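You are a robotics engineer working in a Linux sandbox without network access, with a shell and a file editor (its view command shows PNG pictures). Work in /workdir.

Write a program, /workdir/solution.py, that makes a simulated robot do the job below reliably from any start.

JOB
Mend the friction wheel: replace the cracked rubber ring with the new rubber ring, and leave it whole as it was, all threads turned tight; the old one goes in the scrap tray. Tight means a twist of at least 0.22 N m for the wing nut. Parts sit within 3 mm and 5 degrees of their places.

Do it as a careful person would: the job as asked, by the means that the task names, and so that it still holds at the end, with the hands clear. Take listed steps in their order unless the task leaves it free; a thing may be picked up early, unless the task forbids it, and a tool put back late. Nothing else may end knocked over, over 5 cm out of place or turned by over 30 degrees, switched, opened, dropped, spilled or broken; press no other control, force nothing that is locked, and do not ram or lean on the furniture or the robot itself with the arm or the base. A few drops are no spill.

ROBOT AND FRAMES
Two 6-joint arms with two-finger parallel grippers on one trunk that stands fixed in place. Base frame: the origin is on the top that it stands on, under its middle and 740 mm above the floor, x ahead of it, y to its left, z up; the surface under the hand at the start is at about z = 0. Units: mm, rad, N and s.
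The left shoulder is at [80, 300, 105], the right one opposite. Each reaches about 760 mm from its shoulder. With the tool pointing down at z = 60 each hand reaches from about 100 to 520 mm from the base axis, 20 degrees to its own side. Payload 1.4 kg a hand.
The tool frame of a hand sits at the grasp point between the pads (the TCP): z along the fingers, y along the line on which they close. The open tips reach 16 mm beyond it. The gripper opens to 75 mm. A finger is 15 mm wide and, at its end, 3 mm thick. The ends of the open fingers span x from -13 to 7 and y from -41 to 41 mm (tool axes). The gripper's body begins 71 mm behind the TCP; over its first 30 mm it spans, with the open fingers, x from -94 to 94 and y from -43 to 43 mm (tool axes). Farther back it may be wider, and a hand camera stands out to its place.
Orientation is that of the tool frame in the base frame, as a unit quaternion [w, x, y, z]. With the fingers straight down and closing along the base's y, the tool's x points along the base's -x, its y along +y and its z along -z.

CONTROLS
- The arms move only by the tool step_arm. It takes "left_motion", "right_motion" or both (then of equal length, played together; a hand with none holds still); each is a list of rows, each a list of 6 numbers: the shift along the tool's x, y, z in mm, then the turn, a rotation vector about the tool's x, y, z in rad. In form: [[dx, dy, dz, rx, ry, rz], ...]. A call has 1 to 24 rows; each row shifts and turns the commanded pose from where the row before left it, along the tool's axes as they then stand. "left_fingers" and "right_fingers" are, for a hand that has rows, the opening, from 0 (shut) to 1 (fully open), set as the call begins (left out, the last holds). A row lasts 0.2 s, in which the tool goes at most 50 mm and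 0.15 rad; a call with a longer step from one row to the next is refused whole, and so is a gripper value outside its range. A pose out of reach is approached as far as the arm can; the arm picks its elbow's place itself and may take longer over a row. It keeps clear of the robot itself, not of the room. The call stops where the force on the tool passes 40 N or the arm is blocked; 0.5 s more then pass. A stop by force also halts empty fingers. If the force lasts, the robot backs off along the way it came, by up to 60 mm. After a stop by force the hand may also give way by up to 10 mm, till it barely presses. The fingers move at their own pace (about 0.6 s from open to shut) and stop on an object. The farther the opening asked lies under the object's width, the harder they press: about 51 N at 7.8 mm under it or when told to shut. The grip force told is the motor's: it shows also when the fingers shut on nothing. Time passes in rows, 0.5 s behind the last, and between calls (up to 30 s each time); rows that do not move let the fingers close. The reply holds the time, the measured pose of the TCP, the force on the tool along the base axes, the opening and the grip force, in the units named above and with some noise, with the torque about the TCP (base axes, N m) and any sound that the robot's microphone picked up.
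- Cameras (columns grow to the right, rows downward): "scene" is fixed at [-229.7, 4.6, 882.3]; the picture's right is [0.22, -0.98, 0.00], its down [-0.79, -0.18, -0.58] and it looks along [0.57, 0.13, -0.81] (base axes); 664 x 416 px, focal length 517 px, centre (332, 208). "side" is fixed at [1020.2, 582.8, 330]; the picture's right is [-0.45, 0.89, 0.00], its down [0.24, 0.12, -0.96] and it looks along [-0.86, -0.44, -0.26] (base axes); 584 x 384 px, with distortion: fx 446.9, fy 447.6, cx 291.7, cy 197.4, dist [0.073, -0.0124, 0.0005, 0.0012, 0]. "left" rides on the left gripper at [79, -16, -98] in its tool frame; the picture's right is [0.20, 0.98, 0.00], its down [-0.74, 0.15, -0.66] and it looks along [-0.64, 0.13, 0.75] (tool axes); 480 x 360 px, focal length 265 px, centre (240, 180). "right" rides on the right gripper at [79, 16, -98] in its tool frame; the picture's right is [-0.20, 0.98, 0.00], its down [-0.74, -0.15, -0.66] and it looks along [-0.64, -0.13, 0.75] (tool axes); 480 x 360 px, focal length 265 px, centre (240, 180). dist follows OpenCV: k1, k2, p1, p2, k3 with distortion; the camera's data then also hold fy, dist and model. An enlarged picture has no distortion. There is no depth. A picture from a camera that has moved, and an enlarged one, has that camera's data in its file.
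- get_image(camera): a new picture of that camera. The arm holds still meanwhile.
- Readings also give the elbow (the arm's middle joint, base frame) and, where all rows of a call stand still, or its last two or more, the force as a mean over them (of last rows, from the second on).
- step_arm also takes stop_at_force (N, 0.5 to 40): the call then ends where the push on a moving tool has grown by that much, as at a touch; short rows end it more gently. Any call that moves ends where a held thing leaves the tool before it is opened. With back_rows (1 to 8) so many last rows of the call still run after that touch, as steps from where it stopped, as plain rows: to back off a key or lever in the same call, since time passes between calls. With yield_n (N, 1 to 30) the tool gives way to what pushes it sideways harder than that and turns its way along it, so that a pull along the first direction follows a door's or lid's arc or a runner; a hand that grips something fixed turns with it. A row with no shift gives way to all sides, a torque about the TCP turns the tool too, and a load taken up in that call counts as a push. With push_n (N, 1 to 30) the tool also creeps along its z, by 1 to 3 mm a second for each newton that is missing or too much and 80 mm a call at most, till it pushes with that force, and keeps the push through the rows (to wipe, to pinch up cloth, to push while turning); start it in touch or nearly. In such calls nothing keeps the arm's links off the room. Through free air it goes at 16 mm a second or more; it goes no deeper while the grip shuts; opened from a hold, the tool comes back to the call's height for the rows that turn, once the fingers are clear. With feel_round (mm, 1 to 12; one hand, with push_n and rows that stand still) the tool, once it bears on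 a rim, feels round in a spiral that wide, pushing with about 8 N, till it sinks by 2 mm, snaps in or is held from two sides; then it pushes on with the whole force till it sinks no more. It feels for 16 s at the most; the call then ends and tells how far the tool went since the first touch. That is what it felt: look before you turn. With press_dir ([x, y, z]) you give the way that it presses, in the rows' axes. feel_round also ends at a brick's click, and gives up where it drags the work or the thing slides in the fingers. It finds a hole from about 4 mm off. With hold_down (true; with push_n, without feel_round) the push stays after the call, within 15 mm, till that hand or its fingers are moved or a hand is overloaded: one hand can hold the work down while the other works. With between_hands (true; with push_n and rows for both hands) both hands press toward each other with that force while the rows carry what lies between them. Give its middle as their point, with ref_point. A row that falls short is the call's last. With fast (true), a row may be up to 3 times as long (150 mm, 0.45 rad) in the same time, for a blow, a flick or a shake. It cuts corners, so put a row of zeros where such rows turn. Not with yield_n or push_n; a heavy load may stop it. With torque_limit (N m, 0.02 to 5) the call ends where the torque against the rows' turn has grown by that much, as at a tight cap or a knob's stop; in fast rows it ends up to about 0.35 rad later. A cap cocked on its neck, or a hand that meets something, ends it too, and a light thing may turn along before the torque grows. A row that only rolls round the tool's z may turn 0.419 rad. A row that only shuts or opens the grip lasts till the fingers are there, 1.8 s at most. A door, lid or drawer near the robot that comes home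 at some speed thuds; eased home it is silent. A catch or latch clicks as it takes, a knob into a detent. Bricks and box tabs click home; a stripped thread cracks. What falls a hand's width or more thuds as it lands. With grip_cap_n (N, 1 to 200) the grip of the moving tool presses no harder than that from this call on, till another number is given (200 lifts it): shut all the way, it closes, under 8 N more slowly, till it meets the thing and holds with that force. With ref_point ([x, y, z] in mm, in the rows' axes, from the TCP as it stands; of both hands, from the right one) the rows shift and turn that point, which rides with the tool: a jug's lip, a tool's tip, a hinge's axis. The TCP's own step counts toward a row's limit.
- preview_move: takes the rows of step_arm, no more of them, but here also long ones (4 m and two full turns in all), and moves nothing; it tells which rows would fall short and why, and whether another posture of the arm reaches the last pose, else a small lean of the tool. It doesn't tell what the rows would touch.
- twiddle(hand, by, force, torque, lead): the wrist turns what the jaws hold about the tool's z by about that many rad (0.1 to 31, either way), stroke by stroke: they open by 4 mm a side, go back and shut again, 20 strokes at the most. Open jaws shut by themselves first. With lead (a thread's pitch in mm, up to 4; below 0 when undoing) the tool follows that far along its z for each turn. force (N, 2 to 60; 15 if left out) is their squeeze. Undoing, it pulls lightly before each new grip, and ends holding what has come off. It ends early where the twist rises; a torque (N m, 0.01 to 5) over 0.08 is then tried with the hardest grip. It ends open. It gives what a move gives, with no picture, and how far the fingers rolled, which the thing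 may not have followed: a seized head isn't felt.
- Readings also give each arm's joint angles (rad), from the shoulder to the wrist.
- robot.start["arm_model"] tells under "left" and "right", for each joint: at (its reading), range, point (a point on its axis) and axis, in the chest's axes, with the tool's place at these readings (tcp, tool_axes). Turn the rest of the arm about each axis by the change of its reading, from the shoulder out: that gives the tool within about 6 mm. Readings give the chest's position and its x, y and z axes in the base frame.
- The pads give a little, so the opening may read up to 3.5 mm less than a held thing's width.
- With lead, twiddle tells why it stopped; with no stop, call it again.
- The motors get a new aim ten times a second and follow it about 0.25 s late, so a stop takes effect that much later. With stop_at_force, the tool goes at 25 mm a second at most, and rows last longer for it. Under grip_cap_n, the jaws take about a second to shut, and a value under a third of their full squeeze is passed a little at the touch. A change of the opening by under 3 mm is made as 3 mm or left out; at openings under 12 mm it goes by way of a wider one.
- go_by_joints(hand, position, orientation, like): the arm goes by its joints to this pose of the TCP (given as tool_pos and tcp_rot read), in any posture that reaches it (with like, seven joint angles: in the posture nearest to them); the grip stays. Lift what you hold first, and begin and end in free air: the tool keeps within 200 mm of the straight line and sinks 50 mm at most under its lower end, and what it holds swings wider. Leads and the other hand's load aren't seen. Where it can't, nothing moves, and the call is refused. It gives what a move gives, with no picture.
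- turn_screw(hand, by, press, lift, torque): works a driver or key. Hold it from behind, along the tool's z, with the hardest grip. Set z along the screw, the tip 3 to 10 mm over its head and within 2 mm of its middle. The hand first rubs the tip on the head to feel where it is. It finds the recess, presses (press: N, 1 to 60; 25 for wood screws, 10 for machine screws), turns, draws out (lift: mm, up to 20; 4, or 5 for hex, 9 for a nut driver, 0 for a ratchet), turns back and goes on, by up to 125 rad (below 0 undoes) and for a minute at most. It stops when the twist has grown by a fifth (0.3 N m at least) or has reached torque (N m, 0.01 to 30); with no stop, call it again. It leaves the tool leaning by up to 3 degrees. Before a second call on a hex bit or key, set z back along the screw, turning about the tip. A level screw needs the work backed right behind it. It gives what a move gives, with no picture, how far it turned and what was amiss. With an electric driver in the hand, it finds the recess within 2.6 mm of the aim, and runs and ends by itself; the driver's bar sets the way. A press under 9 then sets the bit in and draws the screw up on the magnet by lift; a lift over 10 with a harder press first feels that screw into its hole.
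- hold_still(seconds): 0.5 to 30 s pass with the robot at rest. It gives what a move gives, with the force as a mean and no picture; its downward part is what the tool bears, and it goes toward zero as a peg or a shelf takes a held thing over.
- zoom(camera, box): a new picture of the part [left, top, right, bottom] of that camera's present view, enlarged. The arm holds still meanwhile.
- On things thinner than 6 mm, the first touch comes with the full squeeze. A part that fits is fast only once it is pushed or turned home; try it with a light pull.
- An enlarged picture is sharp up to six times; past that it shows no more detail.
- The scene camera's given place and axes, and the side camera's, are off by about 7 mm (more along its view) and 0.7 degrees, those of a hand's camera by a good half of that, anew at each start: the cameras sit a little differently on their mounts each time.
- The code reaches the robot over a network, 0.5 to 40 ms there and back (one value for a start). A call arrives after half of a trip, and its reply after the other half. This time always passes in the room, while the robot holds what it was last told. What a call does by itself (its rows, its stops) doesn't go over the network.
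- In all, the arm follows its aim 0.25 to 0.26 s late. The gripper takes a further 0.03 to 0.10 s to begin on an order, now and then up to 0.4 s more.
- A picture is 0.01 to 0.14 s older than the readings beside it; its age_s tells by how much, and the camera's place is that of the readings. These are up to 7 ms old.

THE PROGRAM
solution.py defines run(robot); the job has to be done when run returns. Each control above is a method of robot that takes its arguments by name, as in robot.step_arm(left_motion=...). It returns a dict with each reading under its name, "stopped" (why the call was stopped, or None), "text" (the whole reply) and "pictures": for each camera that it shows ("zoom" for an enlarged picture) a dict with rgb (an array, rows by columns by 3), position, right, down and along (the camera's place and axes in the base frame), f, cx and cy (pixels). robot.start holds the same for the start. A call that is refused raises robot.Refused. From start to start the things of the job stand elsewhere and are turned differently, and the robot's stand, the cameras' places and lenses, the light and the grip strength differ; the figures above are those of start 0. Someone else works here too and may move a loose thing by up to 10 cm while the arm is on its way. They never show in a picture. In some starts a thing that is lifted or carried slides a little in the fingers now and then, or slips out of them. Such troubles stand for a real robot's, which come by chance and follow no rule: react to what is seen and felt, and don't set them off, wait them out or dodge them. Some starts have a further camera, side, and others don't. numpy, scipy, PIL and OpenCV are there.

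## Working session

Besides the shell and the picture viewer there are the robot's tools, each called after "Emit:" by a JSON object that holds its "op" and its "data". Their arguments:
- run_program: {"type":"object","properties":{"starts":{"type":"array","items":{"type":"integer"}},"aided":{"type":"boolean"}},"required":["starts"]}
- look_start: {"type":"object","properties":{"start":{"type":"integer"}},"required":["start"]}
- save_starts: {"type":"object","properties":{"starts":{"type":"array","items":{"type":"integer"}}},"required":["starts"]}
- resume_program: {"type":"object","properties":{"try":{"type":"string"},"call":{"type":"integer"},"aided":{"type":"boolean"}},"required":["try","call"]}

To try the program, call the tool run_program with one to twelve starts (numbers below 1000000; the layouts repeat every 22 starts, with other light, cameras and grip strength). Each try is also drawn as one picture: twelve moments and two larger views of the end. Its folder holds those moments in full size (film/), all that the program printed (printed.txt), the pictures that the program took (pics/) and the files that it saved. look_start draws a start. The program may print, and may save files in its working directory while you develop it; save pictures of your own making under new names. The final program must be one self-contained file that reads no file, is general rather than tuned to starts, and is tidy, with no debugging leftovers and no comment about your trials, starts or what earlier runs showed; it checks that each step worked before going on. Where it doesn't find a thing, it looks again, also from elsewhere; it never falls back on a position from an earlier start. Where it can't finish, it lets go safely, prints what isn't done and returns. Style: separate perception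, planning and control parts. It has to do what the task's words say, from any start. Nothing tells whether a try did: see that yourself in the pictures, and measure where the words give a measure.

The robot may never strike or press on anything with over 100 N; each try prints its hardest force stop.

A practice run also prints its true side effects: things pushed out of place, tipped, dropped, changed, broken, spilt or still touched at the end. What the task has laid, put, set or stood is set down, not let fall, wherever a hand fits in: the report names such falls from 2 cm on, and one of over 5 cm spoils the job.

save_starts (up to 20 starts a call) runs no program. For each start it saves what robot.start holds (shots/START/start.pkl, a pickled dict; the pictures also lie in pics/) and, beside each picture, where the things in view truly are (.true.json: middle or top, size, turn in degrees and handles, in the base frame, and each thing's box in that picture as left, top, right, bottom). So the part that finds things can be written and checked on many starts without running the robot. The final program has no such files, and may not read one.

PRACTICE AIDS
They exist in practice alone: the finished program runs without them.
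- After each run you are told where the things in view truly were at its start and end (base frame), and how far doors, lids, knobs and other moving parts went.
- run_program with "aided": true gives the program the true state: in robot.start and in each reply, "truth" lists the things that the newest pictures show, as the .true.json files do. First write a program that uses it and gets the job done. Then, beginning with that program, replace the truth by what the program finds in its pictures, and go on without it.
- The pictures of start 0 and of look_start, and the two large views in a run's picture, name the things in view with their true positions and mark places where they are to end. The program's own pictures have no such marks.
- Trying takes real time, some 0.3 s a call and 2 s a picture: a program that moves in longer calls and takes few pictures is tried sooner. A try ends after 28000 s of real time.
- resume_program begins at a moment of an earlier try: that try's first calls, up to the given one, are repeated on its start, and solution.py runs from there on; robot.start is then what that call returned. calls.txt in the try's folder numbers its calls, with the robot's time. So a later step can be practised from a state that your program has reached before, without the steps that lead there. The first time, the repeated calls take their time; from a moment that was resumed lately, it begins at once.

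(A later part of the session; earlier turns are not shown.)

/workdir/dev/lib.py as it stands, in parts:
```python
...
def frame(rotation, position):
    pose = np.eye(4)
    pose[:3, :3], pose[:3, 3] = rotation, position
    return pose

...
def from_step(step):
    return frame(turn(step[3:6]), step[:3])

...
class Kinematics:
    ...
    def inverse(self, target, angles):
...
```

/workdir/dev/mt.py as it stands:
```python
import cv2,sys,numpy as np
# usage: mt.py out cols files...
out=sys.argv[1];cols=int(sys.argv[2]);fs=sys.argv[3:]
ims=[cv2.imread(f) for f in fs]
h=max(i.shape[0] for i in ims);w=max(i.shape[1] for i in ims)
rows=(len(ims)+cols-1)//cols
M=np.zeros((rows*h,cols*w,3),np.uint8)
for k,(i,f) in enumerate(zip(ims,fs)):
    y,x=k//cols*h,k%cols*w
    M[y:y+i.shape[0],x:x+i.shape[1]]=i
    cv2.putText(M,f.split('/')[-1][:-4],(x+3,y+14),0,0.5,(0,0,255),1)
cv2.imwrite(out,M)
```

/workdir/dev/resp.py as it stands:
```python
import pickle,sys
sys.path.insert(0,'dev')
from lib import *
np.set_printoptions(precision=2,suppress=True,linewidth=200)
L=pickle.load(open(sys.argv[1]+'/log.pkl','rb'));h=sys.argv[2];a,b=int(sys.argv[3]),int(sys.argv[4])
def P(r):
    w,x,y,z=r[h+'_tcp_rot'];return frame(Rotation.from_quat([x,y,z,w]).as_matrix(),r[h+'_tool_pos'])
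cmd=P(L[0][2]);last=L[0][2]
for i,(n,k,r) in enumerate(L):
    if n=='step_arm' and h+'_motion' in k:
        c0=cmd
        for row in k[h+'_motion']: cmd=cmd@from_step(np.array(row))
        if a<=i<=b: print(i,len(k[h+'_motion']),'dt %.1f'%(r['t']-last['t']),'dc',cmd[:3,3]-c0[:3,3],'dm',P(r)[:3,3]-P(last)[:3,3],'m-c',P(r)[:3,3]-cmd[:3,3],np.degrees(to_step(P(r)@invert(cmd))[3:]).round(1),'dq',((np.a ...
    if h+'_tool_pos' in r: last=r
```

```bash
cd /workdir; cut -c1-200 runs/008_start14/out.txt; ls runs/008_start14/pics
```

```text
[5] resight [93 48 33 28  0 23] [ 0.42 -0.18  1.54] [0.11 0.01 0.11]
[6] down 30.3 None o 29.5 F [ 0.3 -0.2  0.7] T [0.01, 0.0, 0.0] p [-0.6   0.01 69.91] h 77.9 ([321.0, 135.0, 59.0], -135.0, 0, [49.0, 69.0]) []
[7] first 32.3 None o 13.4 F [ 2.4 -1.9  2.5] T [0.25, 0.28, -0.29] p [-0.4  -0.17 70.15] h 99.2 ([321.0, 135.0, 59.0], -135.0, 0, [48.0, 69.0]) []
[8] back 35.9 None o 44.4 F [-1.8  2.1 -0.9] T [-0.03, -0.01, 0.04] p [ 0.54  0.84 67.75] h -100.2 ([321.0, 135.0, 59.0], -135.0, 0, [49.0, 69.0]) []
[9] fwd 38.9 None o 14.4 F [1.1 0.5 0.3] T [-0.02, 0.18, -0.04] p [-0.61 -0.84 67.76] h 79.4 ([321.0, 135.0, 59.0], 25.0, 0, [49.0, 69.0]) []
[10] back 42.3 None o 44.4 F [ 0.7 -1.   0.7] T [0.0, 0.02, -0.01] p [ 0.11  0.37 68.24] h -100.2 ([321.0, 135.0, 59.0], 25.0, 0, [49.0, 69.0]) []
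[11] fwd 45.5 None o 14.4 F [-1.   1.  -0.5] T [-0.08, 0.01, -0.08] p [-1.   -0.69 67.61] h 79.2 ([321.0, 135.0, 60.0], -155.0, 0, [50.0, 70.0]) []
[12] back 48.9 None o 44.4 F [1.3 0.3 0.3] T [0.04, -0.03, -0.01] p [ 0.25  0.86 68.48] h -100.2 ([321.0, 135.0, 60.0], -155.0, 0, [50.0, 70.0]) []
[13] fwd 52.0 None o 14.4 F [ 1.7 -1.2  0.1] T [-0.08, -0.03, -0.05] p [-0.93 -0.46 68.65] h 79.1 ([321.0, 135.0, 60.0], 25.0, 0, [50.0, 70.0]) []
[14] back 55.5 None o 44.4 F [-0.7  0.2  0.2] T [-0.01, -0.01, -0.02] p [ 0.7   0.35 70.16] h -100.2 ([321.0, 135.0, 60.0], 25.0, 0, [50.0, 70.0]) []
[15] fwd 58.6 None o 14.1 F [ 0.3 -2.4  3.4] T [0.29, -0.07, -0.06] p [-0.87 -1.02 70.22] h 79.2 ([321.0, 135.0, 61.0], -156.0, 0, [51.0, 71.0]) []
[16] back 62.0 None o 44.1 F [ 0.3 -0.9  0.1] T [0.0, 0.02, -0.01] p [ 0.28  0.95 69.56] h -100.0 ([321.0, 135.0, 61.0], -156.0, 0, [51.0, 71.0]) []
[17] fwd 65.0 None o 14.4 F [ 2.4 -2.5  0.9] T [0.01, 0.18, -0.08] p [-0.71 -0.8  69.64] h 79.3 ([321.0, 135.0, 62.0], 25.0, 0, [52.0, 72.0]) []
[18] back 68.4 None o 44.4 F [-0.3  0.4  0. ] T [0.0, 0.0, -0.02] p [ 0.31 -0.04 70.77] h -100.0 ([321.0, 135.0, 62.0], 25.0, 0, [52.0, 72.0]) []
[19] fwd 71.4 None o 14.4 F [ 1.7 -1.1  0.6] T [-0.09, 0.18, -0.06] p [-0.68 -0.69 70.45] h 79.3 ([321.0, 135.0, 62.0], -155.0, 0, [52.0, 72.0]) []
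[20] back 74.8 None o 44.4 F [ 0.6 -1.  -0.1] T [0.0, 0.01, -0.01] p [-0.2   0.88 70.2 ] h -100.0 ([321.0, 135.0, 62.0], -155.0, 0, [52.0, 72.0]) []
[21] fwd 78.0 None o 14.4 F [ 1.  -1.6 -0.1] T [-0.06, -0.17, -0.1] p [-0.65 -0.19 70.33] h 79.1 ([321.0, 135.0, 63.0], 25.0, 0, [53.0, 73.0]) []
[22] back 81.4 None o 44.4 F [ 1.  -0.2 -0.5] T [0.01, -0.01, 0.0] p [ 0.2   0.38 70.58] h -99.9 ([321.0, 135.0, 63.0], 25.0, 0, [53.0, 73.0]) []
[23] fwd 84.6 None o 14.4 F [ 1.  -1.3  2.6] T [-0.07, 0.05, -0.06] p [-0.36 -0.32 70.33] h 79.3 ([321.0, 135.0, 63.0], -155.0, 0, [53.0, 73.0]) []
[24] back 88.0 None o 44.4 F [ 0.8  1.2 -0.1] T [0.0, 0.03, 0.01] p [ 0.45 -0.14 72.85] h -100.0 ([321.0, 135.0, 63.0], -155.0, 0, [53.0, 73.0]) []
[25] fwd 91.2 None o 14.4 F [ 1.3 -1.  -0.7] T [-0.01, 0.06, -0.1] p [-0.48 -0.18 71.96] h 79.0 ([321.0, 135.0, 64.0], 25.0, 0, [54.0, 74.0]) []
[26] back 94.6 None o 44.4 F [ 0.3  0.1 -0.5] T [0.01, 0.01, 0.0] p [-0.27  0.36 71.86] h -100.0 ([321.0, 135.0, 64.0], 25.0, 0, [54.0, 74.0]) []
[27] fwd 97.8 None o 14.4 F [ 1.5 -0.8  0.1] T [-0.06, 0.01, -0.07] p [ 0.07  0.12 71.85] h 79.1 ([321.0, 135.0, 65.0], -155.0, 0, [55.0, 75.0]) []
[28] pull 98.6 None o 14.4 F [-2.5 -0.3 -7.2] T [-0.09, -0.13, -0.05] p [-1.36 -0.17 72.17] h 79.1 ([321.0, 135.0, 65.0], -155.0, 0, [55.0, 75.0]) []
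[30] back 102.7 None o 44.4 F [ 0.9 -0.5  0.2] T [-0.03, 0.03, 0.04] p [ 0.56 -0.04 73.77] h -100.0 ([321.0, 135.0, 65.0], -155.0, 0, [55.0, 75.0]) []
[31] fwd 105.9 None o 14.4 F [ 0.8 -0.6  0.9] T [-0.11, -0.01, -0.09] p [-0.64 -0.38 73.55] h 79.1 ([321.0, 135.0, 65.0], 25.0, 0, [55.0, 75.0]) []
[32] pull 106.7 None o 14.4 F [-1.9  0.6 -8. ] T [-0.1, -0.04, 0.0] p [-1.63  0.29 73.92] h 79.2 ([321.0, 135.0, 65.0], 25.0, 0, [55.0, 75.0]) []
[34] back 110.8 None o 44.4 F [ 0.9  0.2 -0.2] T [0.01, -0.02, 0.03] p [ 0.51  0.03 73.34] h -100.0 ([321.0, 135.0, 65.0], 25.0, 0, [55.0, 75.0]) []
[35] fwd 113.8 None o 14.4 F [ 4.2 -2.3 -0.6] T [0.08, 0.25, -0.06] p [-0.44 -0.56 73.64] h 79.2 ([321.0, 135.0, 66.0], -155.0, 0, [56.0, 76.0]) []
[36] pull 114.6 None o 14.4 F [-0.5 -1.6 -8.8] T [-0.07, 0.06, -0.02] p [-1.76 -0.1  74.03] h 79.2 ([321.0, 135.0, 66.0], -155.0, 0, [56.0, 76.0]) []
[38] back 118.7 None o 44.4 F [ 0.9 -1.1  0.6] T [0.01, 0.02, 0.02] p [ 0.88 -0.54 75.06] h -100.1 ([321.0, 135.0, 66.0], -155.0, 0, [56.0, 76.0]) []
[39] fwd 121.7 None o 14.4 F [ 2.1 -1.2  0.6] T [0.01, 0.0, -0.04] p [ 1.15 -0.56 75.6 ] h 79.4 ([322.0, 135.0, 68.0], 25.0, 1, [58.0, 78.0]) []
[40] pull 122.5 None o 14.4 F [ 0.9 -0.3 -0.6] T [0.0, -0.05, -0.06] p [-0.15  0.17 83.03] h 79.4 ([321.0, 135.0, 76.0], 25.0, 0, [65.0, 86.0]) []
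[41] lift 123.6 None o 14.4 F [ 2.  -1.4 -0.2] T [0.01, -0.01, 0.01] p [  1.36   0.04 102.33] h 79.7 ([322.0, 135.0, 95.0], 26.0, 0, [85.0, 105.0]) []
[45] over 127.2 None o 14.4 F [0.1 0.3 0.9] T [0.03, 0.01, 0.01] p [ 2.38 -1.88 32.4 ] h 17.5 ([433.0, 196.0, 25.0], -37.0, 0, [15.0, 35.0]) []
[46] down24 128.0 None o 14.4 F [ 0.2 -1.   0.5] T [-0.01, 0.0, -0.01] p [ 2.55 -2.05 26.08] h 17.5 ([434.0, 195.0, 18.0], -37.0, 0, [8.0, 28.0]) []
[47] down21 128.8 None o 14.4 F [-0.7 -0.7  0.2] T [0.02, 0.05, 0.0] p [ 1.82 -1.65 22.61] h 17.5 ([433.0, 196.0, 15.0], -37.0, 0, [5.0, 25.0]) []
[48] down19 129.5 None o 14.4 F [-0.6  0.   0.2] T [0.03, 0.0, 0.04] p [ 1.66 -1.45 21.12] h 17.5 ([433.0, 196.0, 13.0], -37.0, 0, [3.0, 23.0]) []
[49] down17 130.2 None o 14.4 F [ 0.1  0.  -0.5] T [0.03, 0.01, 0.0] p [ 0.77 -1.44 18.32] h 17.5 ([432.0, 196.0, 10.0], -37.0, 0, [0.0, 21.0]) []
[50] down15 131.0 None o 14.4 F [ 0.  -0.1  2. ] T [0.04, -0.02, -0.01] p [ 0.77 -1.44 17.74] h 17.5 ([432.0, 196.0, 10.0], -37.0, 0, [0.0, 20.0]) []
[51] down13 131.8 None o 14.4 F [ 1.5 -0.9  3. ] T [0.02, 0.0, 0.0] p [ 0.95 -1.44 17.91] h 17.5 ([432.0, 196.0, 10.0], -37.0, 0, [0.0, 20.0]) []
[52] open 132.9 None o 30.4 F [ 0.8 -2.3  2.9] T [0.04, 0.11, 0.0] p [ 0.05 -5.11 17.91] h 17.6 ([432.0, 196.0, 10.0], -37.0, 0, [0.0, 20.0]) []
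[53] up 134.3 None o 30.4 F [-0.7 -0.2 -0.8] T [-0.02, -0.03, 0.02] p [ 0.64 -4.04 44.13] h 17.6 ([432.0, 196.0, 10.0], -37.0, 0, [0.0, 20.0]) []
[55] checkpoint n0
[58] resight [85 48 40 29 24] [-1.38  0.87 -3.13] [-0.28  0.14 -0.07]
[59] down 141.9 None o 30.4 F [-1.4  0.   0.3] T [-0.01, 0.01, 0.02] p [ 1.66 -0.31 70.49] h -88.8 ([301.0, 60.0, 59.0], -135.0, 0, [49.0, 69.0]) []
[61] first 148.7 None o 12.9 F [ 1.5 -2.2  4.3] T [0.3, 0.31, -0.06] p [-1.32 -0.5  70.52] h 101.3 ([301.0, 60.0, 59.0], 34.0, 0, [49.0, 69.0]) []
[62] back 152.3 None o 44.0 F [ 0.4 -0.6  0. ] T [0.02, 0.02, -0.03] p [ 0.41 -0.06 66.82] h -100.0 ([301.0, 60.0, 59.0], 34.0, 0, [49.0, 69.0]) []
[63] fwd 155.3 None o 15.0 F [ 2.4 -1.3  1.1] T [0.18, 0.14, -0.05] p [-0.92 -0.34 67.82] h 79.5 ([301.0, 60.0, 60.0], -147.0, 0, [50.0, 70.0]) []
[64] back 158.7 None o 44.0 F [ 0.4 -1.5  0. ] T [0.02, 0.02, -0.01] p [ 1.26 -0.32 68.24] h -100.1 ([301.0, 60.0, 60.0], -147.0, 0, [50.0, 70.0]) []
[65] fwd 161.7 None o 15.3 F [ 2.  -1.5  0.6] T [-0.04, 0.03, -0.08] p [-1.66 -1.08 67.94] h 79.2 ([301.0, 60.0, 60.0], 32.0, 0, [50.0, 70.0]) []
[66] back 165.1 None o 44.2 F [ 1.  -0.1 -0.1] T [0.0, 0.01, -0.02] p [ 1.27 -0.62 69.53] h -100.1 ([301.0, 60.0, 60.0], 32.0, 0, [50.0, 70.0]) []
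[67] fwd 168.1 None o 14.7 F [ 2.8 -1.7  1.3] T [0.07, 0.1, -0.05] p [-1.27 -0.63 69.88] h 79.2 ([301.0, 60.0, 61.0], -151.0, 0, [51.0, 71.0]) []
[68] back 171.5 None o 43.7 F [ 2.1 -3.2  0.7] T [-0.01, 0.0, -0.02] p [ 0.68 -1.31 69.64] h -100.1 ([301.0, 60.0, 61.0], -151.0, 0, [51.0, 71.0]) []
[69] fwd 174.5 None o 14.8 F [ 0.6 -0.4  0. ] T [-0.03, -0.03, -0.04] p [-0.79  0.21 69.76] h 79.1 ([301.0, 60.0, 62.0], 27.0, 0, [52.0, 72.0]) []
[70] back 177.9 None o 44.0 F [ 0.  -1.3 -0.3] T [0.03, -0.02, 0.01] p [ 0.05 -1.87 70.54] h -100.1 ([301.0, 60.0, 62.0], 27.0, 0, [52.0, 72.0]) []
[71] fwd 180.9 None o 14.7 F [ 1.9 -0.9  0.3] T [0.03, 0.03, -0.04] p [-1.15 -1.07 70.84] h 79.2 ([301.0, 60.0, 62.0], -157.0, 0, [52.0, 72.0]) []
[72] back 184.3 None o 43.7 F [ 0.5  0.3 -0.2] T [0.01, 0.01, -0.01] p [ 0.11 -2.57 72.04] h -99.8 ([301.0, 60.0, 62.0], -157.0, 0, [52.0, 72.0]) []
[73] fwd 187.5 None o 13.9 F [-0.6  1.7  0.5] T [-0.13, 0.0, -0.05] p [-0.7  -0.1  71.31] h 79.2 ([301.0, 60.0, 63.0], 13.0, 0, [53.0, 73.0]) []
[74] back 190.9 None o 44.0 F [ 0.5 -1.4 -0.1] T [0.0, 0.0, 0.03] p [ 0.37 -1.7  72.22] h -99.8 ([301.0, 60.0, 63.0], 13.0, 0, [53.0, 73.0]) []
[75] fwd 194.1 None o 13.7 F [ 2.7 -0.8  1.9] T [0.04, 0.09, -0.09] p [-0.54 -0.35 72.63] h 79.6 ([301.0, 60.0, 63.0], -168.0, 0, [53.0, 73.0]) []
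[76] back 197.5 None o 43.7 F [-0.6  0.5 -0.4] T [-0.01, 0.04, -0.02] p [-1.3  -2.86 72.38] h -100.1 ([301.0, 60.0, 63.0], -168.0, 0, [53.0, 73.0]) []
[77] fwd 200.6 None o 14.1 F [-0.5  2.  -0.1] T [0.05, 0.06, -0.09] p [-0.01  0.12 72.01] h 79.2 ([301.0, 60.0, 64.0], 12.0, 0, [54.0, 74.0]) []
[78] back 204.0 None o 44.1 F [ 0.1 -2.   1. ] T [0.0, 0.02, 0.01] p [-0.22 -1.88 73.21] h -100.1 ([301.0, 60.0, 64.0], 13.0, 0, [54.0, 74.0]) []
[79] fwd 207.0 None o 13.9 F [ 3.4 -1.4  1.6] T [0.35, 0.24, -0.11] p [ 0.25  0.34 73.7 ] h 79.7 ([301.0, 60.0, 65.0], -167.0, 0, [55.0, 75.0]) []
[80] back 210.4 None o 43.8 F [1.1 0.7 0.4] T [0.02, -0.03, -0.03] p [-0.55 -3.19 73.95] h -100.2 ([301.0, 60.0, 65.0], -167.0, 0, [55.0, 75.0]) []
[81] fwd 213.6 None o 14.0 F [ 2.7 -1.  -0.3] T [0.0, 0.21, -0.08] p [ 0.37  0.17 73.66] h 79.5 ([301.0, 60.0, 65.0], 12.0, 0, [55.0, 75.0]) []
[82] pull 214.3 None o 14.0 F [ 0.1  0.5 -7.6] T [-0.07, 0.05, -0.01] p [-1.19  0.29 74.23] h 79.3 ([301.0, 60.0, 65.0], 13.0, 0, [55.0, 75.0]) []
[84] back 218.5 None o 44.0 F [ 0.4 -0.4  0.4] T [0.0, 0.04, 0.03] p [-0.49 -2.47 75.01] h -99.8 ([301.0, 60.0, 65.0], 13.0, 0, [55.0, 75.0]) []
[85] fwd 221.5 None o 13.9 F [ 2.5 -2.1  0.9] T [0.21, 0.19, -0.02] p [ 0.17  0.12 74.66] h 79.3 ([301.0, 60.0, 66.0], -167.0, 0, [56.0, 76.0]) []
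[86] pull 222.2 None o 13.9 F [-2.7  0.  -7.1] T [-0.06, -0.03, 0.0] p [-1.4   0.67 75.05] h 79.3 ([301.0, 60.0, 66.0], -167.0, 0, [56.0, 76.0]) []
[88] back 226.3 None o 44.0 F [-0.2 -1.  -0.2] T [-0.01, 0.02, 0.01] p [ 0.57 -4.11 76.49] h -100.2 ([301.0, 60.0, 66.0], -167.0, 0, [56.0, 76.0]) []
[89] fwd 229.6 None o 13.7 F [ 2.5 -1.   1.2] T [-0.01, 0.04, -0.01] p [-0.61 -0.77 76.15] h 79.3 ([300.0, 60.0, 66.0], 14.0, 2, [56.0, 77.0]) []
[90] pull 230.3 None o 13.7 F [ 1.4 -0.5 -0.4] T [0.0, -0.04, 0.02] p [-0.55 -0.54 82.49] h 79.4 ([300.0, 59.0, 72.0], 14.0, 2, [62.0, 83.0]) []
[91] lift 231.5 None o 13.7 F [ 0.2 -0.2 -0.5] T [0.01, -0.02, 0.03] p [  0.33  -1.3  102.09] h 79.4 ([301.0, 58.0, 92.0], 14.0, 2, [82.0, 103.0]) []
[95] over 234.7 None o 13.7 F [1.1 0.4 0.3] T [0.01, 0.03, 0.01] p [-0.64 -3.93 34.5 ] h 33.2 ([381.0, 223.0, 26.0], -32.0, 1, [16.0, 37.0]) []
[96] down24 235.4 None o 13.7 F [0.  0.  0.1] T [-0.02, 0.02, 0.04] p [-1.84 -3.7  28.17] h 33.1 ([380.0, 223.0, 20.0], -32.0, 1, [10.0, 31.0]) []
[97] down21 236.2 None o 13.7 F [-0.7  1.   0. ] T [0.02, -0.01, -0.03] p [-1.47 -3.74 25.47] h 33.1 ([381.0, 223.0, 18.0], -32.0, 1, [7.0, 28.0]) []
[98] down19 236.9 None o 13.7 F [ 0.4 -0.5 -1.1] T [0.02, 0.05, 0.01] p [-1.09 -3.9  23.17] h 33.2 ([381.0, 223.0, 15.0], -32.0, 1, [5.0, 25.0]) []
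[99] down17 237.7 None o 13.7 F [0.  0.2 0.4] T [0.01, -0.01, 0.01] p [-0.81 -4.2  21.21] h 33.1 ([381.0, 223.0, 13.0], -32.0, 1, [3.0, 24.0]) []
[100] down15 238.5 None o 13.6 F [-0.1 -0.1  0.3] T [0.0, 0.03, 0.0] p [-1.52 -3.53 18.91] h 33.1 ([380.0, 224.0, 11.0], -32.0, 1, [1.0, 21.0]) []
[101] down13 239.2 None o 13.6 F [ 0.1 -0.2  2.6] T [-0.02, -0.01, 0.03] p [-1.13 -3.61 17.91] h 33.1 ([381.0, 223.0, 10.0], -32.0, 1, [0.0, 20.0]) []
[102] open 240.4 None o 29.5 F [-0.4 -0.8 -0.1] T [0.02, -0.05, 0.01] p [-1.73 -3.5  16.59] h 33.2 ([381.0, 223.0, 10.0], -32.0, 0, [0.0, 20.0]) []
[103] up 241.7 None o 29.5 F [ 0.3 -0.9 -0.7] T [-0.01, -0.03, -0.02] p [-2.08 -3.81 47.94] h 33.1 ([381.0, 223.0, 10.0], -32.0, 0, [0.0, 20.0]) []
[105] checkpoint n1
[108] resight [134  37  25  28] [0.33 0.3  1.47] [ 0.2   0.06 -0.47]
[109] down 249.6 None o 29.5 F [-1.9  1.7 -0.4] T [0.0, 0.0, -0.05] p [-0.78 -3.49 71.09] h -99.1 ([376.0, 80.0, 59.0], -135.0, 0, [49.0, 69.0]) []
[111] first 256.8 None o 13.0 F [2.5 0.  3.6] T [0.18, 0.09, -0.05] p [-0.6   1.   72.05] h 101.1 ([376.0, 80.0, 59.0], 47.0, 0, [49.0, 69.0]) []
[112] back 260.4 None o 44.0 F [0.3 0.2 0.5] T [0.02, 0.0, 0.02] p [-0.34 -2.99 67.38] h -100.1 ([376.0, 80.0, 59.0], 47.0, 0, [49.0, 69.0]) []
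[113] fwd 263.4 None o 15.3 F [ 2.1 -1.3 -0.2] T [0.06, 0.01, -0.02] p [ 0.01  0.24 67.61] h 79.4 ([376.0, 80.0, 60.0], -134.0, 0, [50.0, 70.0]) []
[114] back 266.8 None o 44.2 F [ 0.2 -0.2  0.1] T [-0.01, 0.0, 0.0] p [-0.9  -3.09 69.18] h -99.9 ([376.0, 80.0, 60.0], -134.0, 0, [50.0, 70.0]) []
[115] fwd 269.8 None o 15.3 F [ 1.7 -0.5  0.8] T [-0.11, -0.09, -0.08] p [ 0.67  0.87 69.12] h 79.0 ([376.0, 80.0, 60.0], 45.0, 0, [50.0, 70.0]) []
[116] back 273.1 None o 44.2 F [ 1.3 -0.5  0.3] T [0.02, -0.01, 0.0] p [-1.18 -3.02 68.36] h -100.1 ([376.0, 80.0, 60.0], 45.0, 0, [50.0, 70.0]) []
[117] fwd 276.1 None o 15.4 F [ 1.   0.  -0.4] T [-0.13, -0.1, -0.05] p [-0.07  0.73 68.36] h 79.2 ([376.0, 80.0, 61.0], -136.0, 0, [51.0, 71.0]) []
[118] back 279.6 None o 44.4 F [ 0.9 -0.4 -0.2] T [-0.02, 0.0, -0.01] p [-1.08 -4.16 70.85] h -100.1 ([376.0, 80.0, 61.0], -136.0, 0, [51.0, 71.0]) []
[119] fwd 282.7 None o 14.8 F [ 2.2 -1.1  2.4] T [0.07, 0.07, -0.09] p [ 0.71  0.95 71.38] h 79.5 ([376.0, 80.0, 62.0], 43.0, 0, [52.0, 72.0]) []
[120] back 286.2 None o 43.8 F [ 1.3 -0.5 -0.6] T [0.02, 0.01, 0.01] p [-1.01 -3.89 69.58] h -100.0 ([376.0, 80.0, 62.0], 43.0, 0, [52.0, 72.0]) []
[121] fwd 289.1 None o 15.4 F [ 4.  -0.6 -0.2] T [0.02, 0.07, -0.05] p [ 0.91  0.75 69.96] h 79.4 ([376.0, 80.0, 62.0], -138.0, 0, [52.0, 72.0]) []
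[122] back 292.5 None o 44.4 F [ 1.3 -1.6  1.2] T [0.04, 0.02, 0.05] p [-1.44 -2.95 70.85] h -100.1 ([376.0, 80.0, 62.0], -138.0, 0, [52.0, 72.0]) []
[123] fwd 295.5 None o 15.3 F [ 2.2 -0.1  0.1] T [-0.13, -0.07, -0.08] p [ 0.37  1.26 70.97] h 79.4 ([376.0, 80.0, 63.0], 41.0, 0, [53.0, 73.0]) []
[124] back 298.9 None o 44.2 F [ 1.2 -0.8  1. ] T [0.02, 0.03, -0.01] p [-0.88 -3.39 71.89] h -99.9 ([376.0, 80.0, 63.0], 41.0, 0, [53.0, 73.0]) []
[125] fwd 302.0 None o 15.4 F [-1.8  0.4  0.4] T [0.0, -0.03, -0.07] p [ 0.56  1.01 70.78] h 79.5 ([376.0, 80.0, 63.0], -141.0, 0, [53.0, 73.0]) []
[126] back 305.4 None o 44.4 F [ 0.1 -1.1  0. ] T [0.03, 0.0, 0.0] p [-2.2  -3.81 72.25] h -100.2 ([376.0, 80.0, 63.0], -141.0, 0, [53.0, 73.0]) []
[127] fwd 308.4 None o 14.8 F [ 2.8 -1.3  2.4] T [0.11, 0.16, -0.07] p [ 1.18  1.72 73.32] h 79.8 ([376.0, 80.0, 64.0], 37.0, 0, [54.0, 74.0]) []
[128] back 311.8 None o 44.0 F [ 0.3 -0.6  0. ] T [0.0, -0.02, 0.02] p [-1.18 -3.7  73.33] h -100.1 ([376.0, 80.0, 64.0], 37.0, 0, [54.0, 74.0]) []
[129] fwd 314.8 None o 15.1 F [ 2.9 -0.8  1.6] T [-0.05, -0.03, -0.04] p [ 1.    1.32 72.36] h 79.3 ([376.0, 80.0, 65.0], -146.0, 0, [55.0, 75.0]) []
[130] back 318.2 None o 44.1 F [ 0.7 -0.1 -0.3] T [0.0, 0.01, 0.06] p [-1.36 -4.38 73.9 ] h -99.9 ([376.0, 80.0, 65.0], -146.0, 0, [55.0, 75.0]) []
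[131] fwd 321.3 None o 14.3 F [-1.4  2.2  0. ] T [-0.08, 0.05, -0.07] p [ 1.07  1.77 73.25] h 79.6 ([376.0, 80.0, 65.0], 24.0, 0, [55.0, 75.0]) []
[132] pull 322.0 None o 14.3 F [-0.9  1.8 -6.3] T [-0.04, 0.02, -0.04] p [-0.04  2.19 74.1 ] h 79.6 ([376.0, 80.0, 65.0], 24.0, 0, [55.0, 75.0]) []
[134] back 326.2 None o 44.2 F [1.4 0.1 1.1] T [-0.02, 0.04, -0.01] p [-1.68 -3.6  74.49] h -99.9 ([376.0, 80.0, 65.0], 24.0, 0, [55.0, 75.0]) []
[135] fwd 329.1 None o 14.3 F [ 3.7 -1.6  2. ] T [0.02, 0.14, -0.06] p [ 0.67  0.71 74.83] h 79.8 ([376.0, 80.0, 66.0], -156.0, 0, [56.0, 76.0]) []
[136] pull 329.9 None o 14.3 F [-1.1  2.6 -7.9] T [-0.1, 0.05, -0.04] p [-0.69  1.69 74.7 ] h 79.9 ([376.0, 80.0, 66.0], -156.0, 0, [56.0, 76.0]) []
[138] back 334.1 None o 44.2 F [ 0.4 -1.1  0. ] T [0.0, 0.02, 0.0] p [-2.13 -3.7  74.08] h -100.0 ([376.0, 80.0, 66.0], -156.0, 0, [56.0, 76.0]) []
[139] fwd 337.2 None o 14.4 F [-0.2 -0.5 -1.5] T [-0.02, 0.0, -0.04] p [-2.47 -5.89 76.88] h 79.5 ([371.0, 70.0, 69.0], 24.0, 1, [59.0, 79.0]) []
[140] pull 338.0 None o 14.4 F [-1.1  0.3 -2. ] T [-0.04, -0.04, -0.01] p [-4.71 -5.72 82.78] h 79.3 ([370.0, 71.0, 74.0], 24.0, 1, [64.0, 85.0]) []
[141] lift 339.1 None o 14.4 F [-0.3 -0.6 -0.4] T [0.01, -0.01, -0.01] p [ -2.85  -5.64 103.78] h 79.4 ([371.0, 71.0, 96.0], 24.0, 1, [85.0, 106.0]) []
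[145] over 342.6 None o 14.4 F [1.8 0.8 0.7] T [0.02, 0.05, 0.02] p [-2.34 -6.85 32.77] h 21.9 ([317.0, 231.0, 27.0], -33.0, 1, [16.0, 37.0]) []
[146] down24 343.3 None o 14.4 F [-0.4 -0.2  0. ] T [-0.03, 0.02, 0.02] p [-2.62 -6.27 27.44] h 21.9 ([317.0, 231.0, 21.0], -33.0, 1, [11.0, 31.0]) []
[147] down21 344.1 None o 14.4 F [ 0.  -0.2  1.9] T [0.02, -0.01, 0.04] p [-2.17 -6.38 23.96] h 21.9 ([318.0, 231.0, 18.0], -33.0, 1, [8.0, 28.0]) []
[148] down19 344.8 None o 14.4 F [ 0.1 -0.2  0.6] T [-0.02, 0.03, 0.04] p [-2.39 -6.44 22.87] h 21.9 ([318.0, 231.0, 17.0], -33.0, 1, [6.0, 27.0]) []
[149] down17 345.6 None o 14.4 F [-0.3  0.6  0.1] T [-0.02, 0.05, -0.01] p [-2.   -5.2  20.75] h 22.0 ([318.0, 232.0, 15.0], -33.0, 1, [4.0, 25.0]) []
[150] down15 346.3 None o 14.4 F [ 0.6 -0.2  0.3] T [0.0, 0.0, 0.01] p [-1.43 -5.97 19.18] h 21.9 ([318.0, 232.0, 13.0], -33.0, 1, [3.0, 23.0]) []
[151] down13 347.1 None o 14.4 F [ 0.2 -0.3  1.2] T [0.02, 0.02, -0.02] p [-1.56 -6.07 16.32] h 21.9 ([318.0, 232.0, 10.0], -33.0, 1, [0.0, 20.0]) []
[152] open 348.2 None o 30.4 F [ 0.2  0.3 -0.6] T [0.02, 0.0, -0.01] p [-1.86 -5.67 15.88] h 22.0 ([318.0, 232.0, 10.0], -34.0, 0, [0.0, 20.0]) []
[153] up 349.6 None o 30.4 F [ 0.6 -0.1 -0.2] T [-0.04, -0.02, -0.01] p [-3.17 -5.59 49.7 ] h 21.8 ([318.0, 232.0, 10.0], -34.0, 0, [0.0, 20.0]) []
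[155] checkpoint n2
[155] real 430.6942710876465
019_zoom.json
019_zoom.png
025_zoom.json
025_zoom.png
076_zoom.json
076_zoom.png
077_zoom.json
077_zoom.png
089_zoom.json
089_zoom.png
094_zoom.json
094_zoom.png
136_zoom.json
136_zoom.png
137_zoom.json
137_zoom.png
149_zoom.json
149_zoom.png
154_zoom.json
154_zoom.png
193_zoom.json
193_zoom.png
194_zoom.json
194_zoom.png
206_zoom.json
206_zoom.png
```

```bash
cd /workdir; sed -i "s/^cmd=P(L\[0\]\[2\])/L[0]=L[0] if h+'_tool_pos' in L[0][2] else L[1]\ncmd=P(L[0][2])/" dev/resp.py; python3 dev/resp.py runs/008_start14 left 0 160 | awk '{print}' | cut -c1-170 | awk 'NR%3==0'; python3 dev/mt.py dev/a.png 3 runs/008_start14/pics/{076,077,089,094,136,149,154,193,194}_zoom.png
```

```text
4 2 dt 0.9 dc [ 0.02  0.01 -8.02] dm [-0.4  1.1 -6.8] m-c [-0.39 -0.06  1.43] [-0.3 -0.2 -0.2] dq [ -3   0  28 -28  -1   0] [0.7, 0.1, 0.1]
8 14 dt 3.6 dc [-6.45 -1.1   2.13] dm [-5.4  0.1 -0.3] m-c [1.21 0.34 2.02] [-0.1 -0.3 -0.1] dq [  293     7     2     1     4 -3187] [-1.8, 2.1, -0.9]
11 11 dt 3.2 dc [ 5.8   0.   -1.35] dm [ 4.7 -1.2 -3.7] m-c [-0.4  -1.37 -0.46] [ 0.2 -0.2 -0.7] dq [-283   63  -70   13    4 2849] [-1.0, 1.0, -0.5]
14 13 dt 3.5 dc [-5.8   0.    1.98] dm [-4.2  0.9  4.6] m-c [ 1.31 -0.17  2.53] [-0.3 -0.4 -0.1] dq [  283   -63    66   -13    -3 -2846] [-0.7, 0.2, 0.2]
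17 11 dt 3.0 dc [ 5.8  -0.   -1.35] dm [ 4.8 -1.9 -2.9] m-c [-0.09 -1.46 -0.24] [ 0.2 -0.3 -0.6] dq [-279   61  -68   12    9 2852] [2.4, -2.5, 0.9]
20 13 dt 3.4 dc [-5.8   0.01  1.98] dm [-5.3  1.7  2.7] m-c [0.41 0.33 0.65] [-0.  -0.1  0. ] dq [  281   -58    66    -8    -7 -2850] [0.6, -1.0, -0.1]
23 11 dt 3.2 dc [ 5.8  -0.01 -1.35] dm [ 5.2 -0.8 -3.3] m-c [ 0.21 -0.96 -1.53] [ 0.2 -0.  -0.6] dq [-283   63  -71   14    3 2845] [1.0, -1.3, 2.6]
26 13 dt 3.4 dc [-5.8   0.01  1.98] dm [-5.6  0.6  2.9] m-c [ 0.31 -0.17  0.46] [-0.1 -0.3  0. ] dq [  288   -59    67    -9     0 -2840] [0.3, 0.1, -0.5]
29 1 dt 0.7 dc [  0.02   0.01 -10.04] dm [ 1.4 -0.3 -0.7] m-c [ 0.61 -1.06 -0.78] [-0.   0.2 -0.8] dq [-1  0  4 -8  0  0] [1.2, -0.7, 2.9]
32 1 dt 0.8 dc [-0.02 -0.01  9.03] dm [-1.   0.7  0.3] m-c [-1.07 -0.25 -8.94] [ 0.1  0.4 -0.7] dq [ 0  0 -2  7 -1  2] [-1.9, 0.6, -8.0]
35 11 dt 3.0 dc [ 5.79 -0.02 -1.35] dm [ 4.8 -0.7 -2.8] m-c [ 0.12 -1.16 -0.74] [ 0.   0.1 -0.7] dq [-285   63  -73   16    0 2847] [4.2, -2.3, -0.6]
38 13 dt 3.4 dc [-5.79  0.02  2.99] dm [-4.5  0.   4.9] m-c [ 1.41 -1.08  1.78] [ 0.  -0.2  0. ] dq [  287   -62    63   -11     1 -2845] [0.9, -1.1, 0.6]
41 3 dt 1.1 dc [-0.05 -0.03 19.42] dm [ 1.3  0.  19.4] m-c [ 1.68 -0.32 -0.92] [-0.2 -0.3 -0.2] dq [  0  -8 -68  75   3   7] [2.0, -1.4, -0.2]
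46 1 dt 0.8 dc [ 0.01  0.02 -6.02] dm [ 0.2 -0.2 -6.4] m-c [ 3.78 -3.47  4.52] [-0.3 -0.7 -0.2] dq [  0  10  12 -19   0   0] [0.2, -1.0, 0.5]
49 1 dt 0.7 dc [ 0.    0.01 -2.01] dm [-0.9  0.  -2.8] m-c [ 2.08 -2.9   3.75] [-0.3 -0.7 -0.2] dq [  2   0  12 -11   0   0] [0.1, 0.0, -0.5]
52 2 dt 1.1 dc [0. 0. 0.] dm [-0.9 -3.7  0. ] m-c [ 1.38 -6.61  7.37] [-1.1 -0.5 -0.1] dq [  3  -2   2  -2 -13   7] [0.8, -2.3, 2.9]
56 17 dt 4.0 dc [-134.37 -140.25   -1.22] dm [-133.3 -137.5    0.5] m-c [ 1.96 -0.34  0.51] [-0.1 -0.1  0.3] dq [  657  -339   494  -152     7 -1423] [0.4, -0.1, -0.1]
60 24 dt 5.7 dc [ 5.74 -1.41 -2.6 ] dm [ 3.1 -1.4 -2.5] m-c [-0.71 -0.68  5.29] [-0.1 -0.2 -0.9] dq [-250   36  -49   23    4 2644] [0.7, -0.8, 3.6]
63 11 dt 3.0 dc [ 5.39 -1.68 -1.37] dm [ 4.1 -2.  -2.1] m-c [-0.62 -0.85  0.1 ] [ 0.3 -0.  -0.4] dq [-257   61  -82   30    3 2876] [2.4, -1.3, 1.1]
66 13 dt 3.4 dc [-5.38  1.69  1.99] dm [-2.4  2.3  4.7] m-c [ 1.56 -1.03  2.28] [-0.2 -0.3  0. ] dq [  249   -61    74   -21    -5 -2878] [1.0, -0.1, -0.1]
69 11 dt 3.0 dc [ 5.38 -1.69 -1.37] dm [ 3.8 -0.3 -3. ] m-c [-0.62 -0.35  0.12] [ 0.6 -0.  -0.8] dq [-251   63  -82   29   12 2874] [0.6, -0.4, 0.0]
72 13 dt 3.4 dc [-5.38  1.69  2.  ] dm [-4.2  0.3  4.2] m-c [ 0.26 -3.04  2.9 ] [-0.  -0.4  0.3] dq [  255   -55    68   -19   -11 -2867] [0.5, 0.3, -0.2]
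75 11 dt 3.2 dc [ 5.38 -1.69 -1.37] dm [ 4.5 -0.4 -2.7] m-c [-0.32 -0.85  1.14] [ 0.8 -0.1 -0.3] dq [-255   63  -82   33   12 2876] [2.7, -0.8, 1.9]
78 13 dt 3.4 dc [-5.37  1.69  2.  ] dm [-5.6 -0.2  4.2] m-c [-0.05 -2.35  2.22] [-0.2 -0.3  0. ] dq [  254   -61    77   -23   -15 -2874] [0.1, -2.0, 1.0]
81 11 dt 3.2 dc [ 5.37 -1.7  -1.37] dm [ 6.4  1.6 -3.3] m-c [ 0.58 -0.35  0.36] [ 0.9 -0.4 -0.4] dq [-260   57  -75   24   17 2874] [2.7, -1.0, -0.3]
84 13 dt 3.4 dc [-5.37  1.7   3.  ] dm [-5.9 -0.6  4.4] m-c [-0.35 -2.95  2.76] [-0.2 -0.3  0.3] dq [  256   -58    69   -17   -15 -2871] [0.4, -0.4, 0.4]
87 1 dt 0.8 dc [  0.    -0.01 -10.03] dm [ 0.7 -0.8 -0.8] m-c [-0.52 -0.65  1.24] [ 0.7 -0.3 -0.6] dq [ 2  0  5 -9  2  3] [-0.2, 1.6, 0.3]
90 1 dt 0.7 dc [-0.    0.01  9.03] dm [0.  0.3 6.4] m-c [-0.42 -1.06 -0.92] [ 0.6 -0.7 -0.4] dq [ -2  -7 -16  19  -4   0] [1.4, -0.5, -0.4]
95 3 dt 1.2 dc [  0.19   0.29 -75.24] dm [  2.5  -0.5 -71.5] m-c [ 0.61 -5.19  6.4 ] [-0.2 -0.8 -0.2] dq [   0   47  222 -273    2    2] [1.1, 0.4, 0.3]
98 1 dt 0.7 dc [-0.    0.01 -2.01] dm [ 0.4 -0.2 -2.3] m-c [ 0.31 -5.24  6.06] [-0.2 -0.8 -0.2] dq [  0   3   5 -11   0   0] [0.4, -0.5, -1.1]
101 1 dt 0.7 dc [ 0.    0.01 -2.01] dm [ 0.4 -0.1 -1. ] m-c [ 0.3  -4.97  6.8 ] [-0.2 -0.7 -0.3] dq [ 0  2  0 -3  0  0] [0.1, -0.2, 2.6]
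105 3 dt 1.2 dc [-0.16 -0.21 55.14] dm [ 1.1  0.7 55.9] m-c [ 0.3  -4.    0.36] [ 0.   0.1 -0.2] dq [  -2  -24 -190  215    0   -2] [-1.3, -0.3, -0.6]
109 5 dt 1.7 dc [ -0.34  -0.36 -26.03] dm [ -0.5  -1.2 -25.2] m-c [-0.52 -4.31  6.32] [-0.7 -0.5  0.3] dq [  2  11  86 -96   0   2] [-1.9, 1.7, -0.4]
112 14 dt 3.6 dc [-6.16  0.14  2.75] dm [-6.  -3.8 -2.7] m-c [-0.06 -3.84  1.85] [-0.  -0.1 -0. ] dq [  234    18    -2   -14   -19 -3276] [0.3, 0.2, 0.5]
115 11 dt 3.0 dc [ 5.39 -1.11 -1.36] dm [ 7.1  2.8 -3. ] m-c [ 1.05 -0.03  1.39] [ 0.8 -0.5 -0.9] dq [-232   59  -90   33   19 2890] [1.7, -0.5, 0.8]
118 13 dt 3.5 dc [-5.39  1.11  1.99] dm [-6.5 -3.8  5.6] m-c [-0.86 -5.04  3.47] [-0.2 -0.2 -0. ] dq [  234   -68    87   -35   -15 -2897] [0.9, -0.4, -0.2]
121 11 dt 2.9 dc [ 5.39 -1.12 -1.36] dm [ 7.4  3.5 -2.6] m-c [ 1.25 -0.13  0.31] [ 1.2 -0.3 -0.4] dq [-232   61  -92   36   22 2901] [4.0, -0.6, -0.2]
124 13 dt 3.4 dc [-5.39  1.12  1.99] dm [-6.8 -3.5  3.8] m-c [-0.66 -4.25  2.59] [-0.1 -0.1  0.1] dq [  232   -54    78   -24   -21 -2897] [1.2, -0.8, 1.0]
127 11 dt 3.0 dc [ 5.38 -1.12 -1.36] dm [ 8.9  4.4 -1.8] m-c [1.56 0.87 1.93] [ 1.  -0.8 -0.1] dq [-235   59  -94   35   24 2904] [2.8, -1.3, 2.4]
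130 13 dt 3.4 dc [-5.38  1.12  1.99] dm [-7.9 -4.6  4.5] m-c [-1.16 -5.25  2.71] [-0.1 -0.1  0.1] dq [  234   -61    85   -31   -22 -2894] [0.7, -0.1, -0.3]
133 1 dt 0.8 dc [  0.02   0.   -10.02] dm [ 1.3 -0.8 -1. ] m-c [1.66 0.57 1.38] [ 1.2 -0.7 -0.2] dq [ 0  4 -2 -5  0  0] [-0.9, 1.8, 0.7]
136 1 dt 0.8 dc [-0.01 -0.    9.02] dm [-1.4  1.  -0.2] m-c [-0.33  0.88 -7.67] [ 1.2 -0.4  0. ] dq [2 0 0 7 1 2] [-1.1, 2.6, -7.9]
139 11 dt 3.1 dc [ 5.38 -1.13 -1.37] dm [ 5.  -3.4 -0.1] m-c [-2.34 -6.83  2.92] [-0.  -0.2 -0.4] dq [-223   57  -93   34    1 2909] [-0.2, -0.5, -1.5]
144 8 dt 2.3 dc [-56.34 160.34   1.64] dm [-52.5 159.4   1.5] m-c [ 0.86 -7.36  1.28] [-0.4 -0.1 -0.2] dq [ -266  -328   422   -96    -3 -1267] [1.5, -1.3, -0.4]
147 1 dt 0.8 dc [ 0.01  0.01 -3.02] dm [ 0.5 -0.1 -3.5] m-c [-0.79 -7.56  4.2 ] [-0.4 -0.7 -0.2] dq [  0   6   7 -12   0   0] [0.0, -0.2, 1.9]
150 1 dt 0.7 dc [ 0.    0.01 -2.02] dm [ 0.6 -0.8 -1.6] m-c [ 0.   -7.19  5.45] [-0.4 -0.8 -0.2] dq [ 1  5  0 -5  0  0] [0.6, -0.2, 0.3]
153 4 dt 1.4 dc [-0.08 -0.14 37.28] dm [-1.7  0.2 34. ] m-c [-2.02 -6.55  0.79] [-0.3 -0.2 -0.3] dq [  1 -47 -87 140   0  -2] [0.6, -0.1, -0.2]
```

View /workdir/dev/a.png

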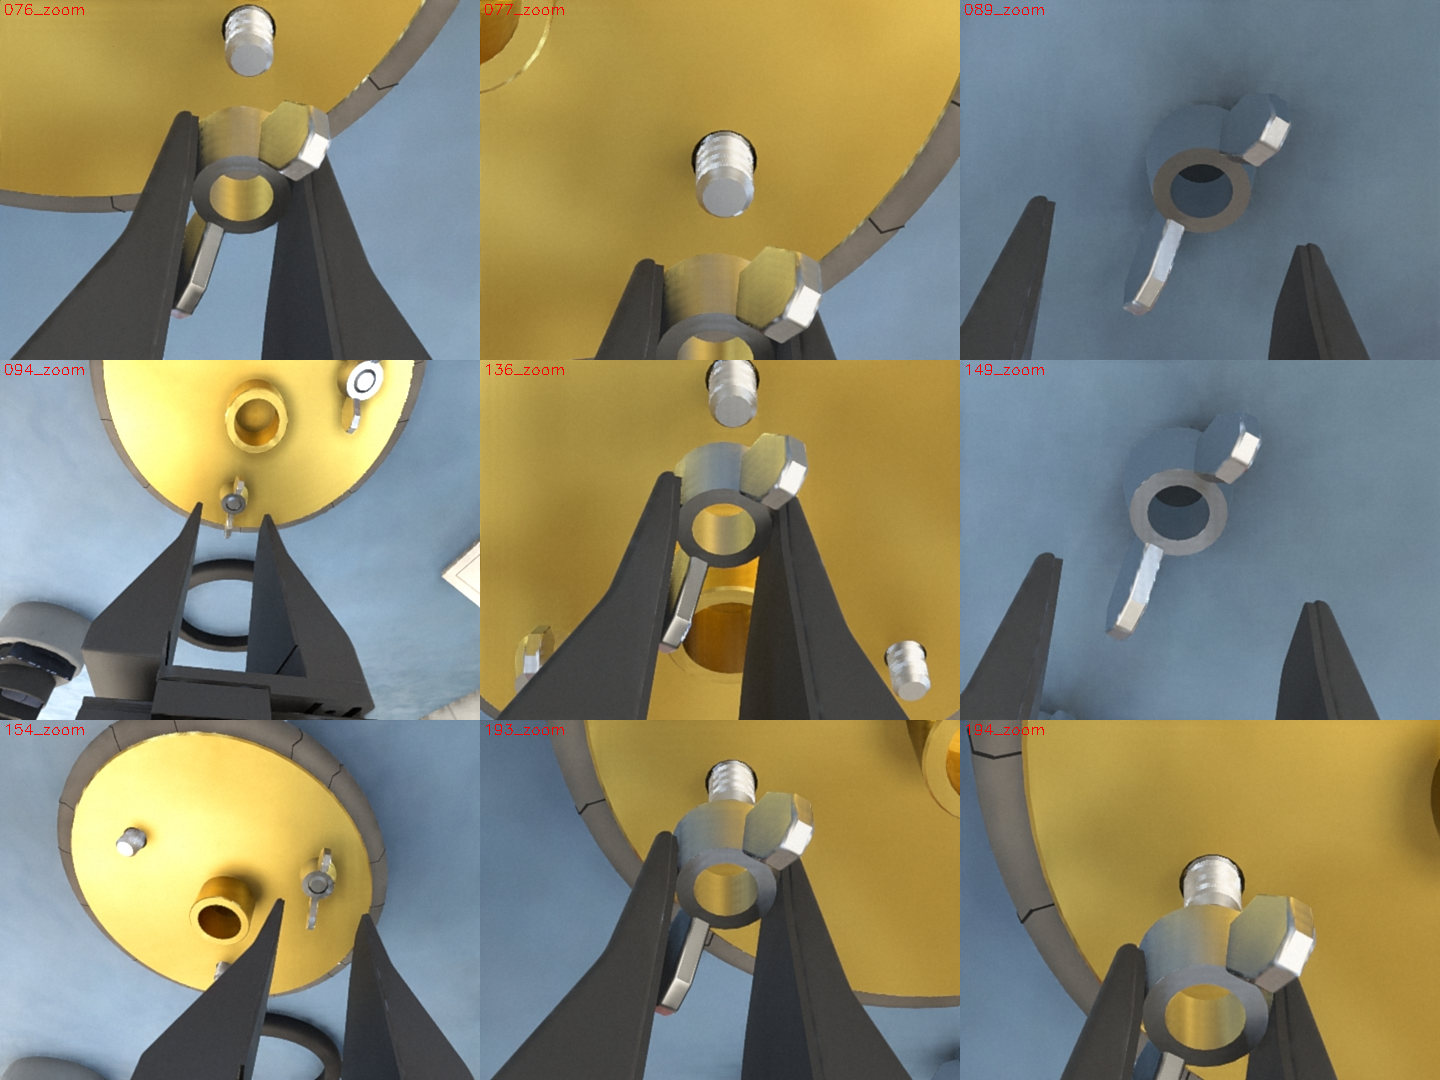

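```bash
cd /workdir; cat > dev/play.py <<'EOF'
import pickle,sys
sys.path.insert(0,'dev')
from lib import *
np.set_printoptions(precision=1,suppress=True,linewidth=200)
S=pickle.load(open('shots/14/start.pkl','rb'))
for run in sys.argv[1:]:
    L=pickle.load(open(run+'/log.pkl','rb'))
    st=L[0][2]
    if 'arm_model' not in st: st=S; L=L[1:]
    h='right' if run.endswith('21') else 'left'
    K=Kinematics(st['arm_model'][h],frame(np.array(st["chest axes"]).T, st["chest position"]))
    def P(r):
        w,x,y,z=r[h+'_tcp_rot'];return frame(Rotation.from_quat([x,y,z,w]).as_matrix(),r[h+'_tool_pos'])
    Q=lambda r:np.array(r[h+'_joint angles'])[K.JOINTS]
    cmd=P(L[0][2]);qc=K.inverse(cmd,Q(L[0][2]));D=[]
    for i,(n,k,r) in enumerate(L):
        if n=='step_arm' and h+'_motion' in k:
            ext=qc.copy();sg=np.zeros(6);run_=np.zeros(6)
            for row in k[h+'_motion']:
                cmd=cmd@from_step(np.array(row));q=K.inverse(cmd,qc)
                if q is None: break
                d=q-qc;run_=np.where(np.abs(d)<1e-4,run_,np.where(d*run_>0,run_+d,d));qc=q
            if q is None or r['stopped'] or 'out of reach' in r['text']: cmd=P(r);qc=K.inverse(cmd,Q(r));continue
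            qm=K.inverse(P(r),Q(r))
            if r[h+'_opening']>20: D.append(np.r_[(qc-qm)*1000,run_*1000,np.abs(np.array(k[h+'_motion'][-1])).sum()>0])
    D=np.array(D);print(run,len(D))
    for j in range(6):
        p=D[D[:,6+j]>15,j];m=D[D[:,6+j]<-15,j]
        print('  j',j,'pos',len(p),'%.1f+-%.1f'%(p.mean(),p.std()) if len(p) else '','neg',len(m),'%.1f+-%.1f'%(m.mean(),m.std()) if len(m) else '')
EOF
python3 dev/play.py runs/005_start* runs/006_start14 runs/007_start14 2>&1 | grep -v Warn
```

```text
runs/005_start1 24
  j 0 pos 6 -0.2+-1.6 neg 5 -2.4+-2.8
  j 1 pos 7 6.4+-2.8 neg 9 -5.9+-2.0
  j 2 pos 10 5.6+-3.7 neg 7 -5.9+-3.7
  j 3 pos 5 2.7+-4.2 neg 7 -5.8+-4.7
  j 4 pos 0  neg 0 
  j 5 pos 6 4.1+-1.7 neg 7 -3.6+-3.6
runs/005_start14 23
  j 0 pos 6 3.6+-1.9 neg 5 -2.8+-2.3
  j 1 pos 7 2.7+-2.1 neg 9 -10.7+-4.8
  j 2 pos 10 6.4+-5.0 neg 7 -1.3+-4.2
  j 3 pos 7 2.2+-1.7 neg 9 -6.5+-3.5
  j 4 pos 0  neg 0 
  j 5 pos 6 4.5+-3.2 neg 7 -2.2+-1.8
runs/005_start21 23
  j 0 pos 6 1.3+-1.8 neg 5 -3.9+-1.3
  j 1 pos 7 1.1+-2.0 neg 9 -8.6+-3.0
  j 2 pos 10 8.0+-6.3 neg 7 3.9+-2.4
  j 3 pos 6 -2.0+-3.3 neg 10 -4.5+-3.5
  j 4 pos 0  neg 0 
  j 5 pos 6 1.7+-1.8 neg 7 -4.7+-3.7
runs/005_start4 21
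  j 0 pos 5 1.0+-2.1 neg 5 -4.4+-2.3
  j 1 pos 6 12.1+-11.6 neg 9 -10.4+-3.6
  j 2 pos 10 2.2+-5.5 neg 6 -21.6+-20.5
  j 3 pos 6 14.3+-12.1 neg 10 -1.1+-5.6
  j 4 pos 0  neg 0 
  j 5 pos 6 0.3+-7.1 neg 6 -2.6+-5.6
runs/006_start14 52
  j 0 pos 4 -20.8+-36.7 neg 4 -4.4+-2.3
  j 1 pos 4 20.7+-26.4 neg 8 -13.1+-19.4
  j 2 pos 12 -16.6+-39.6 neg 6 -89.4+-137.9
  j 3 pos 5 33.3+-47.4 neg 10 3.1+-13.6
  j 4 pos 2 -0.1+-4.0 neg 1 -2.7+-0.0
  j 5 pos 4 1.0+-1.8 neg 6 37.9+-97.9
runs/007_start14 32
  j 0 pos 17 3.9+-2.2 neg 4 -4.6+-1.9
  j 1 pos 3 1.0+-1.3 neg 7 -5.9+-2.7
  j 2 pos 24 -0.9+-4.7 neg 2 4.3+-0.5
  j 3 pos 2 -2.2+-0.1 neg 22 -5.3+-2.5
  j 4 pos 2 1.6+-0.5 neg 1 -5.0+-0.0
  j 5 pos 4 2.3+-2.2 neg 19 -2.0+-3.2
```

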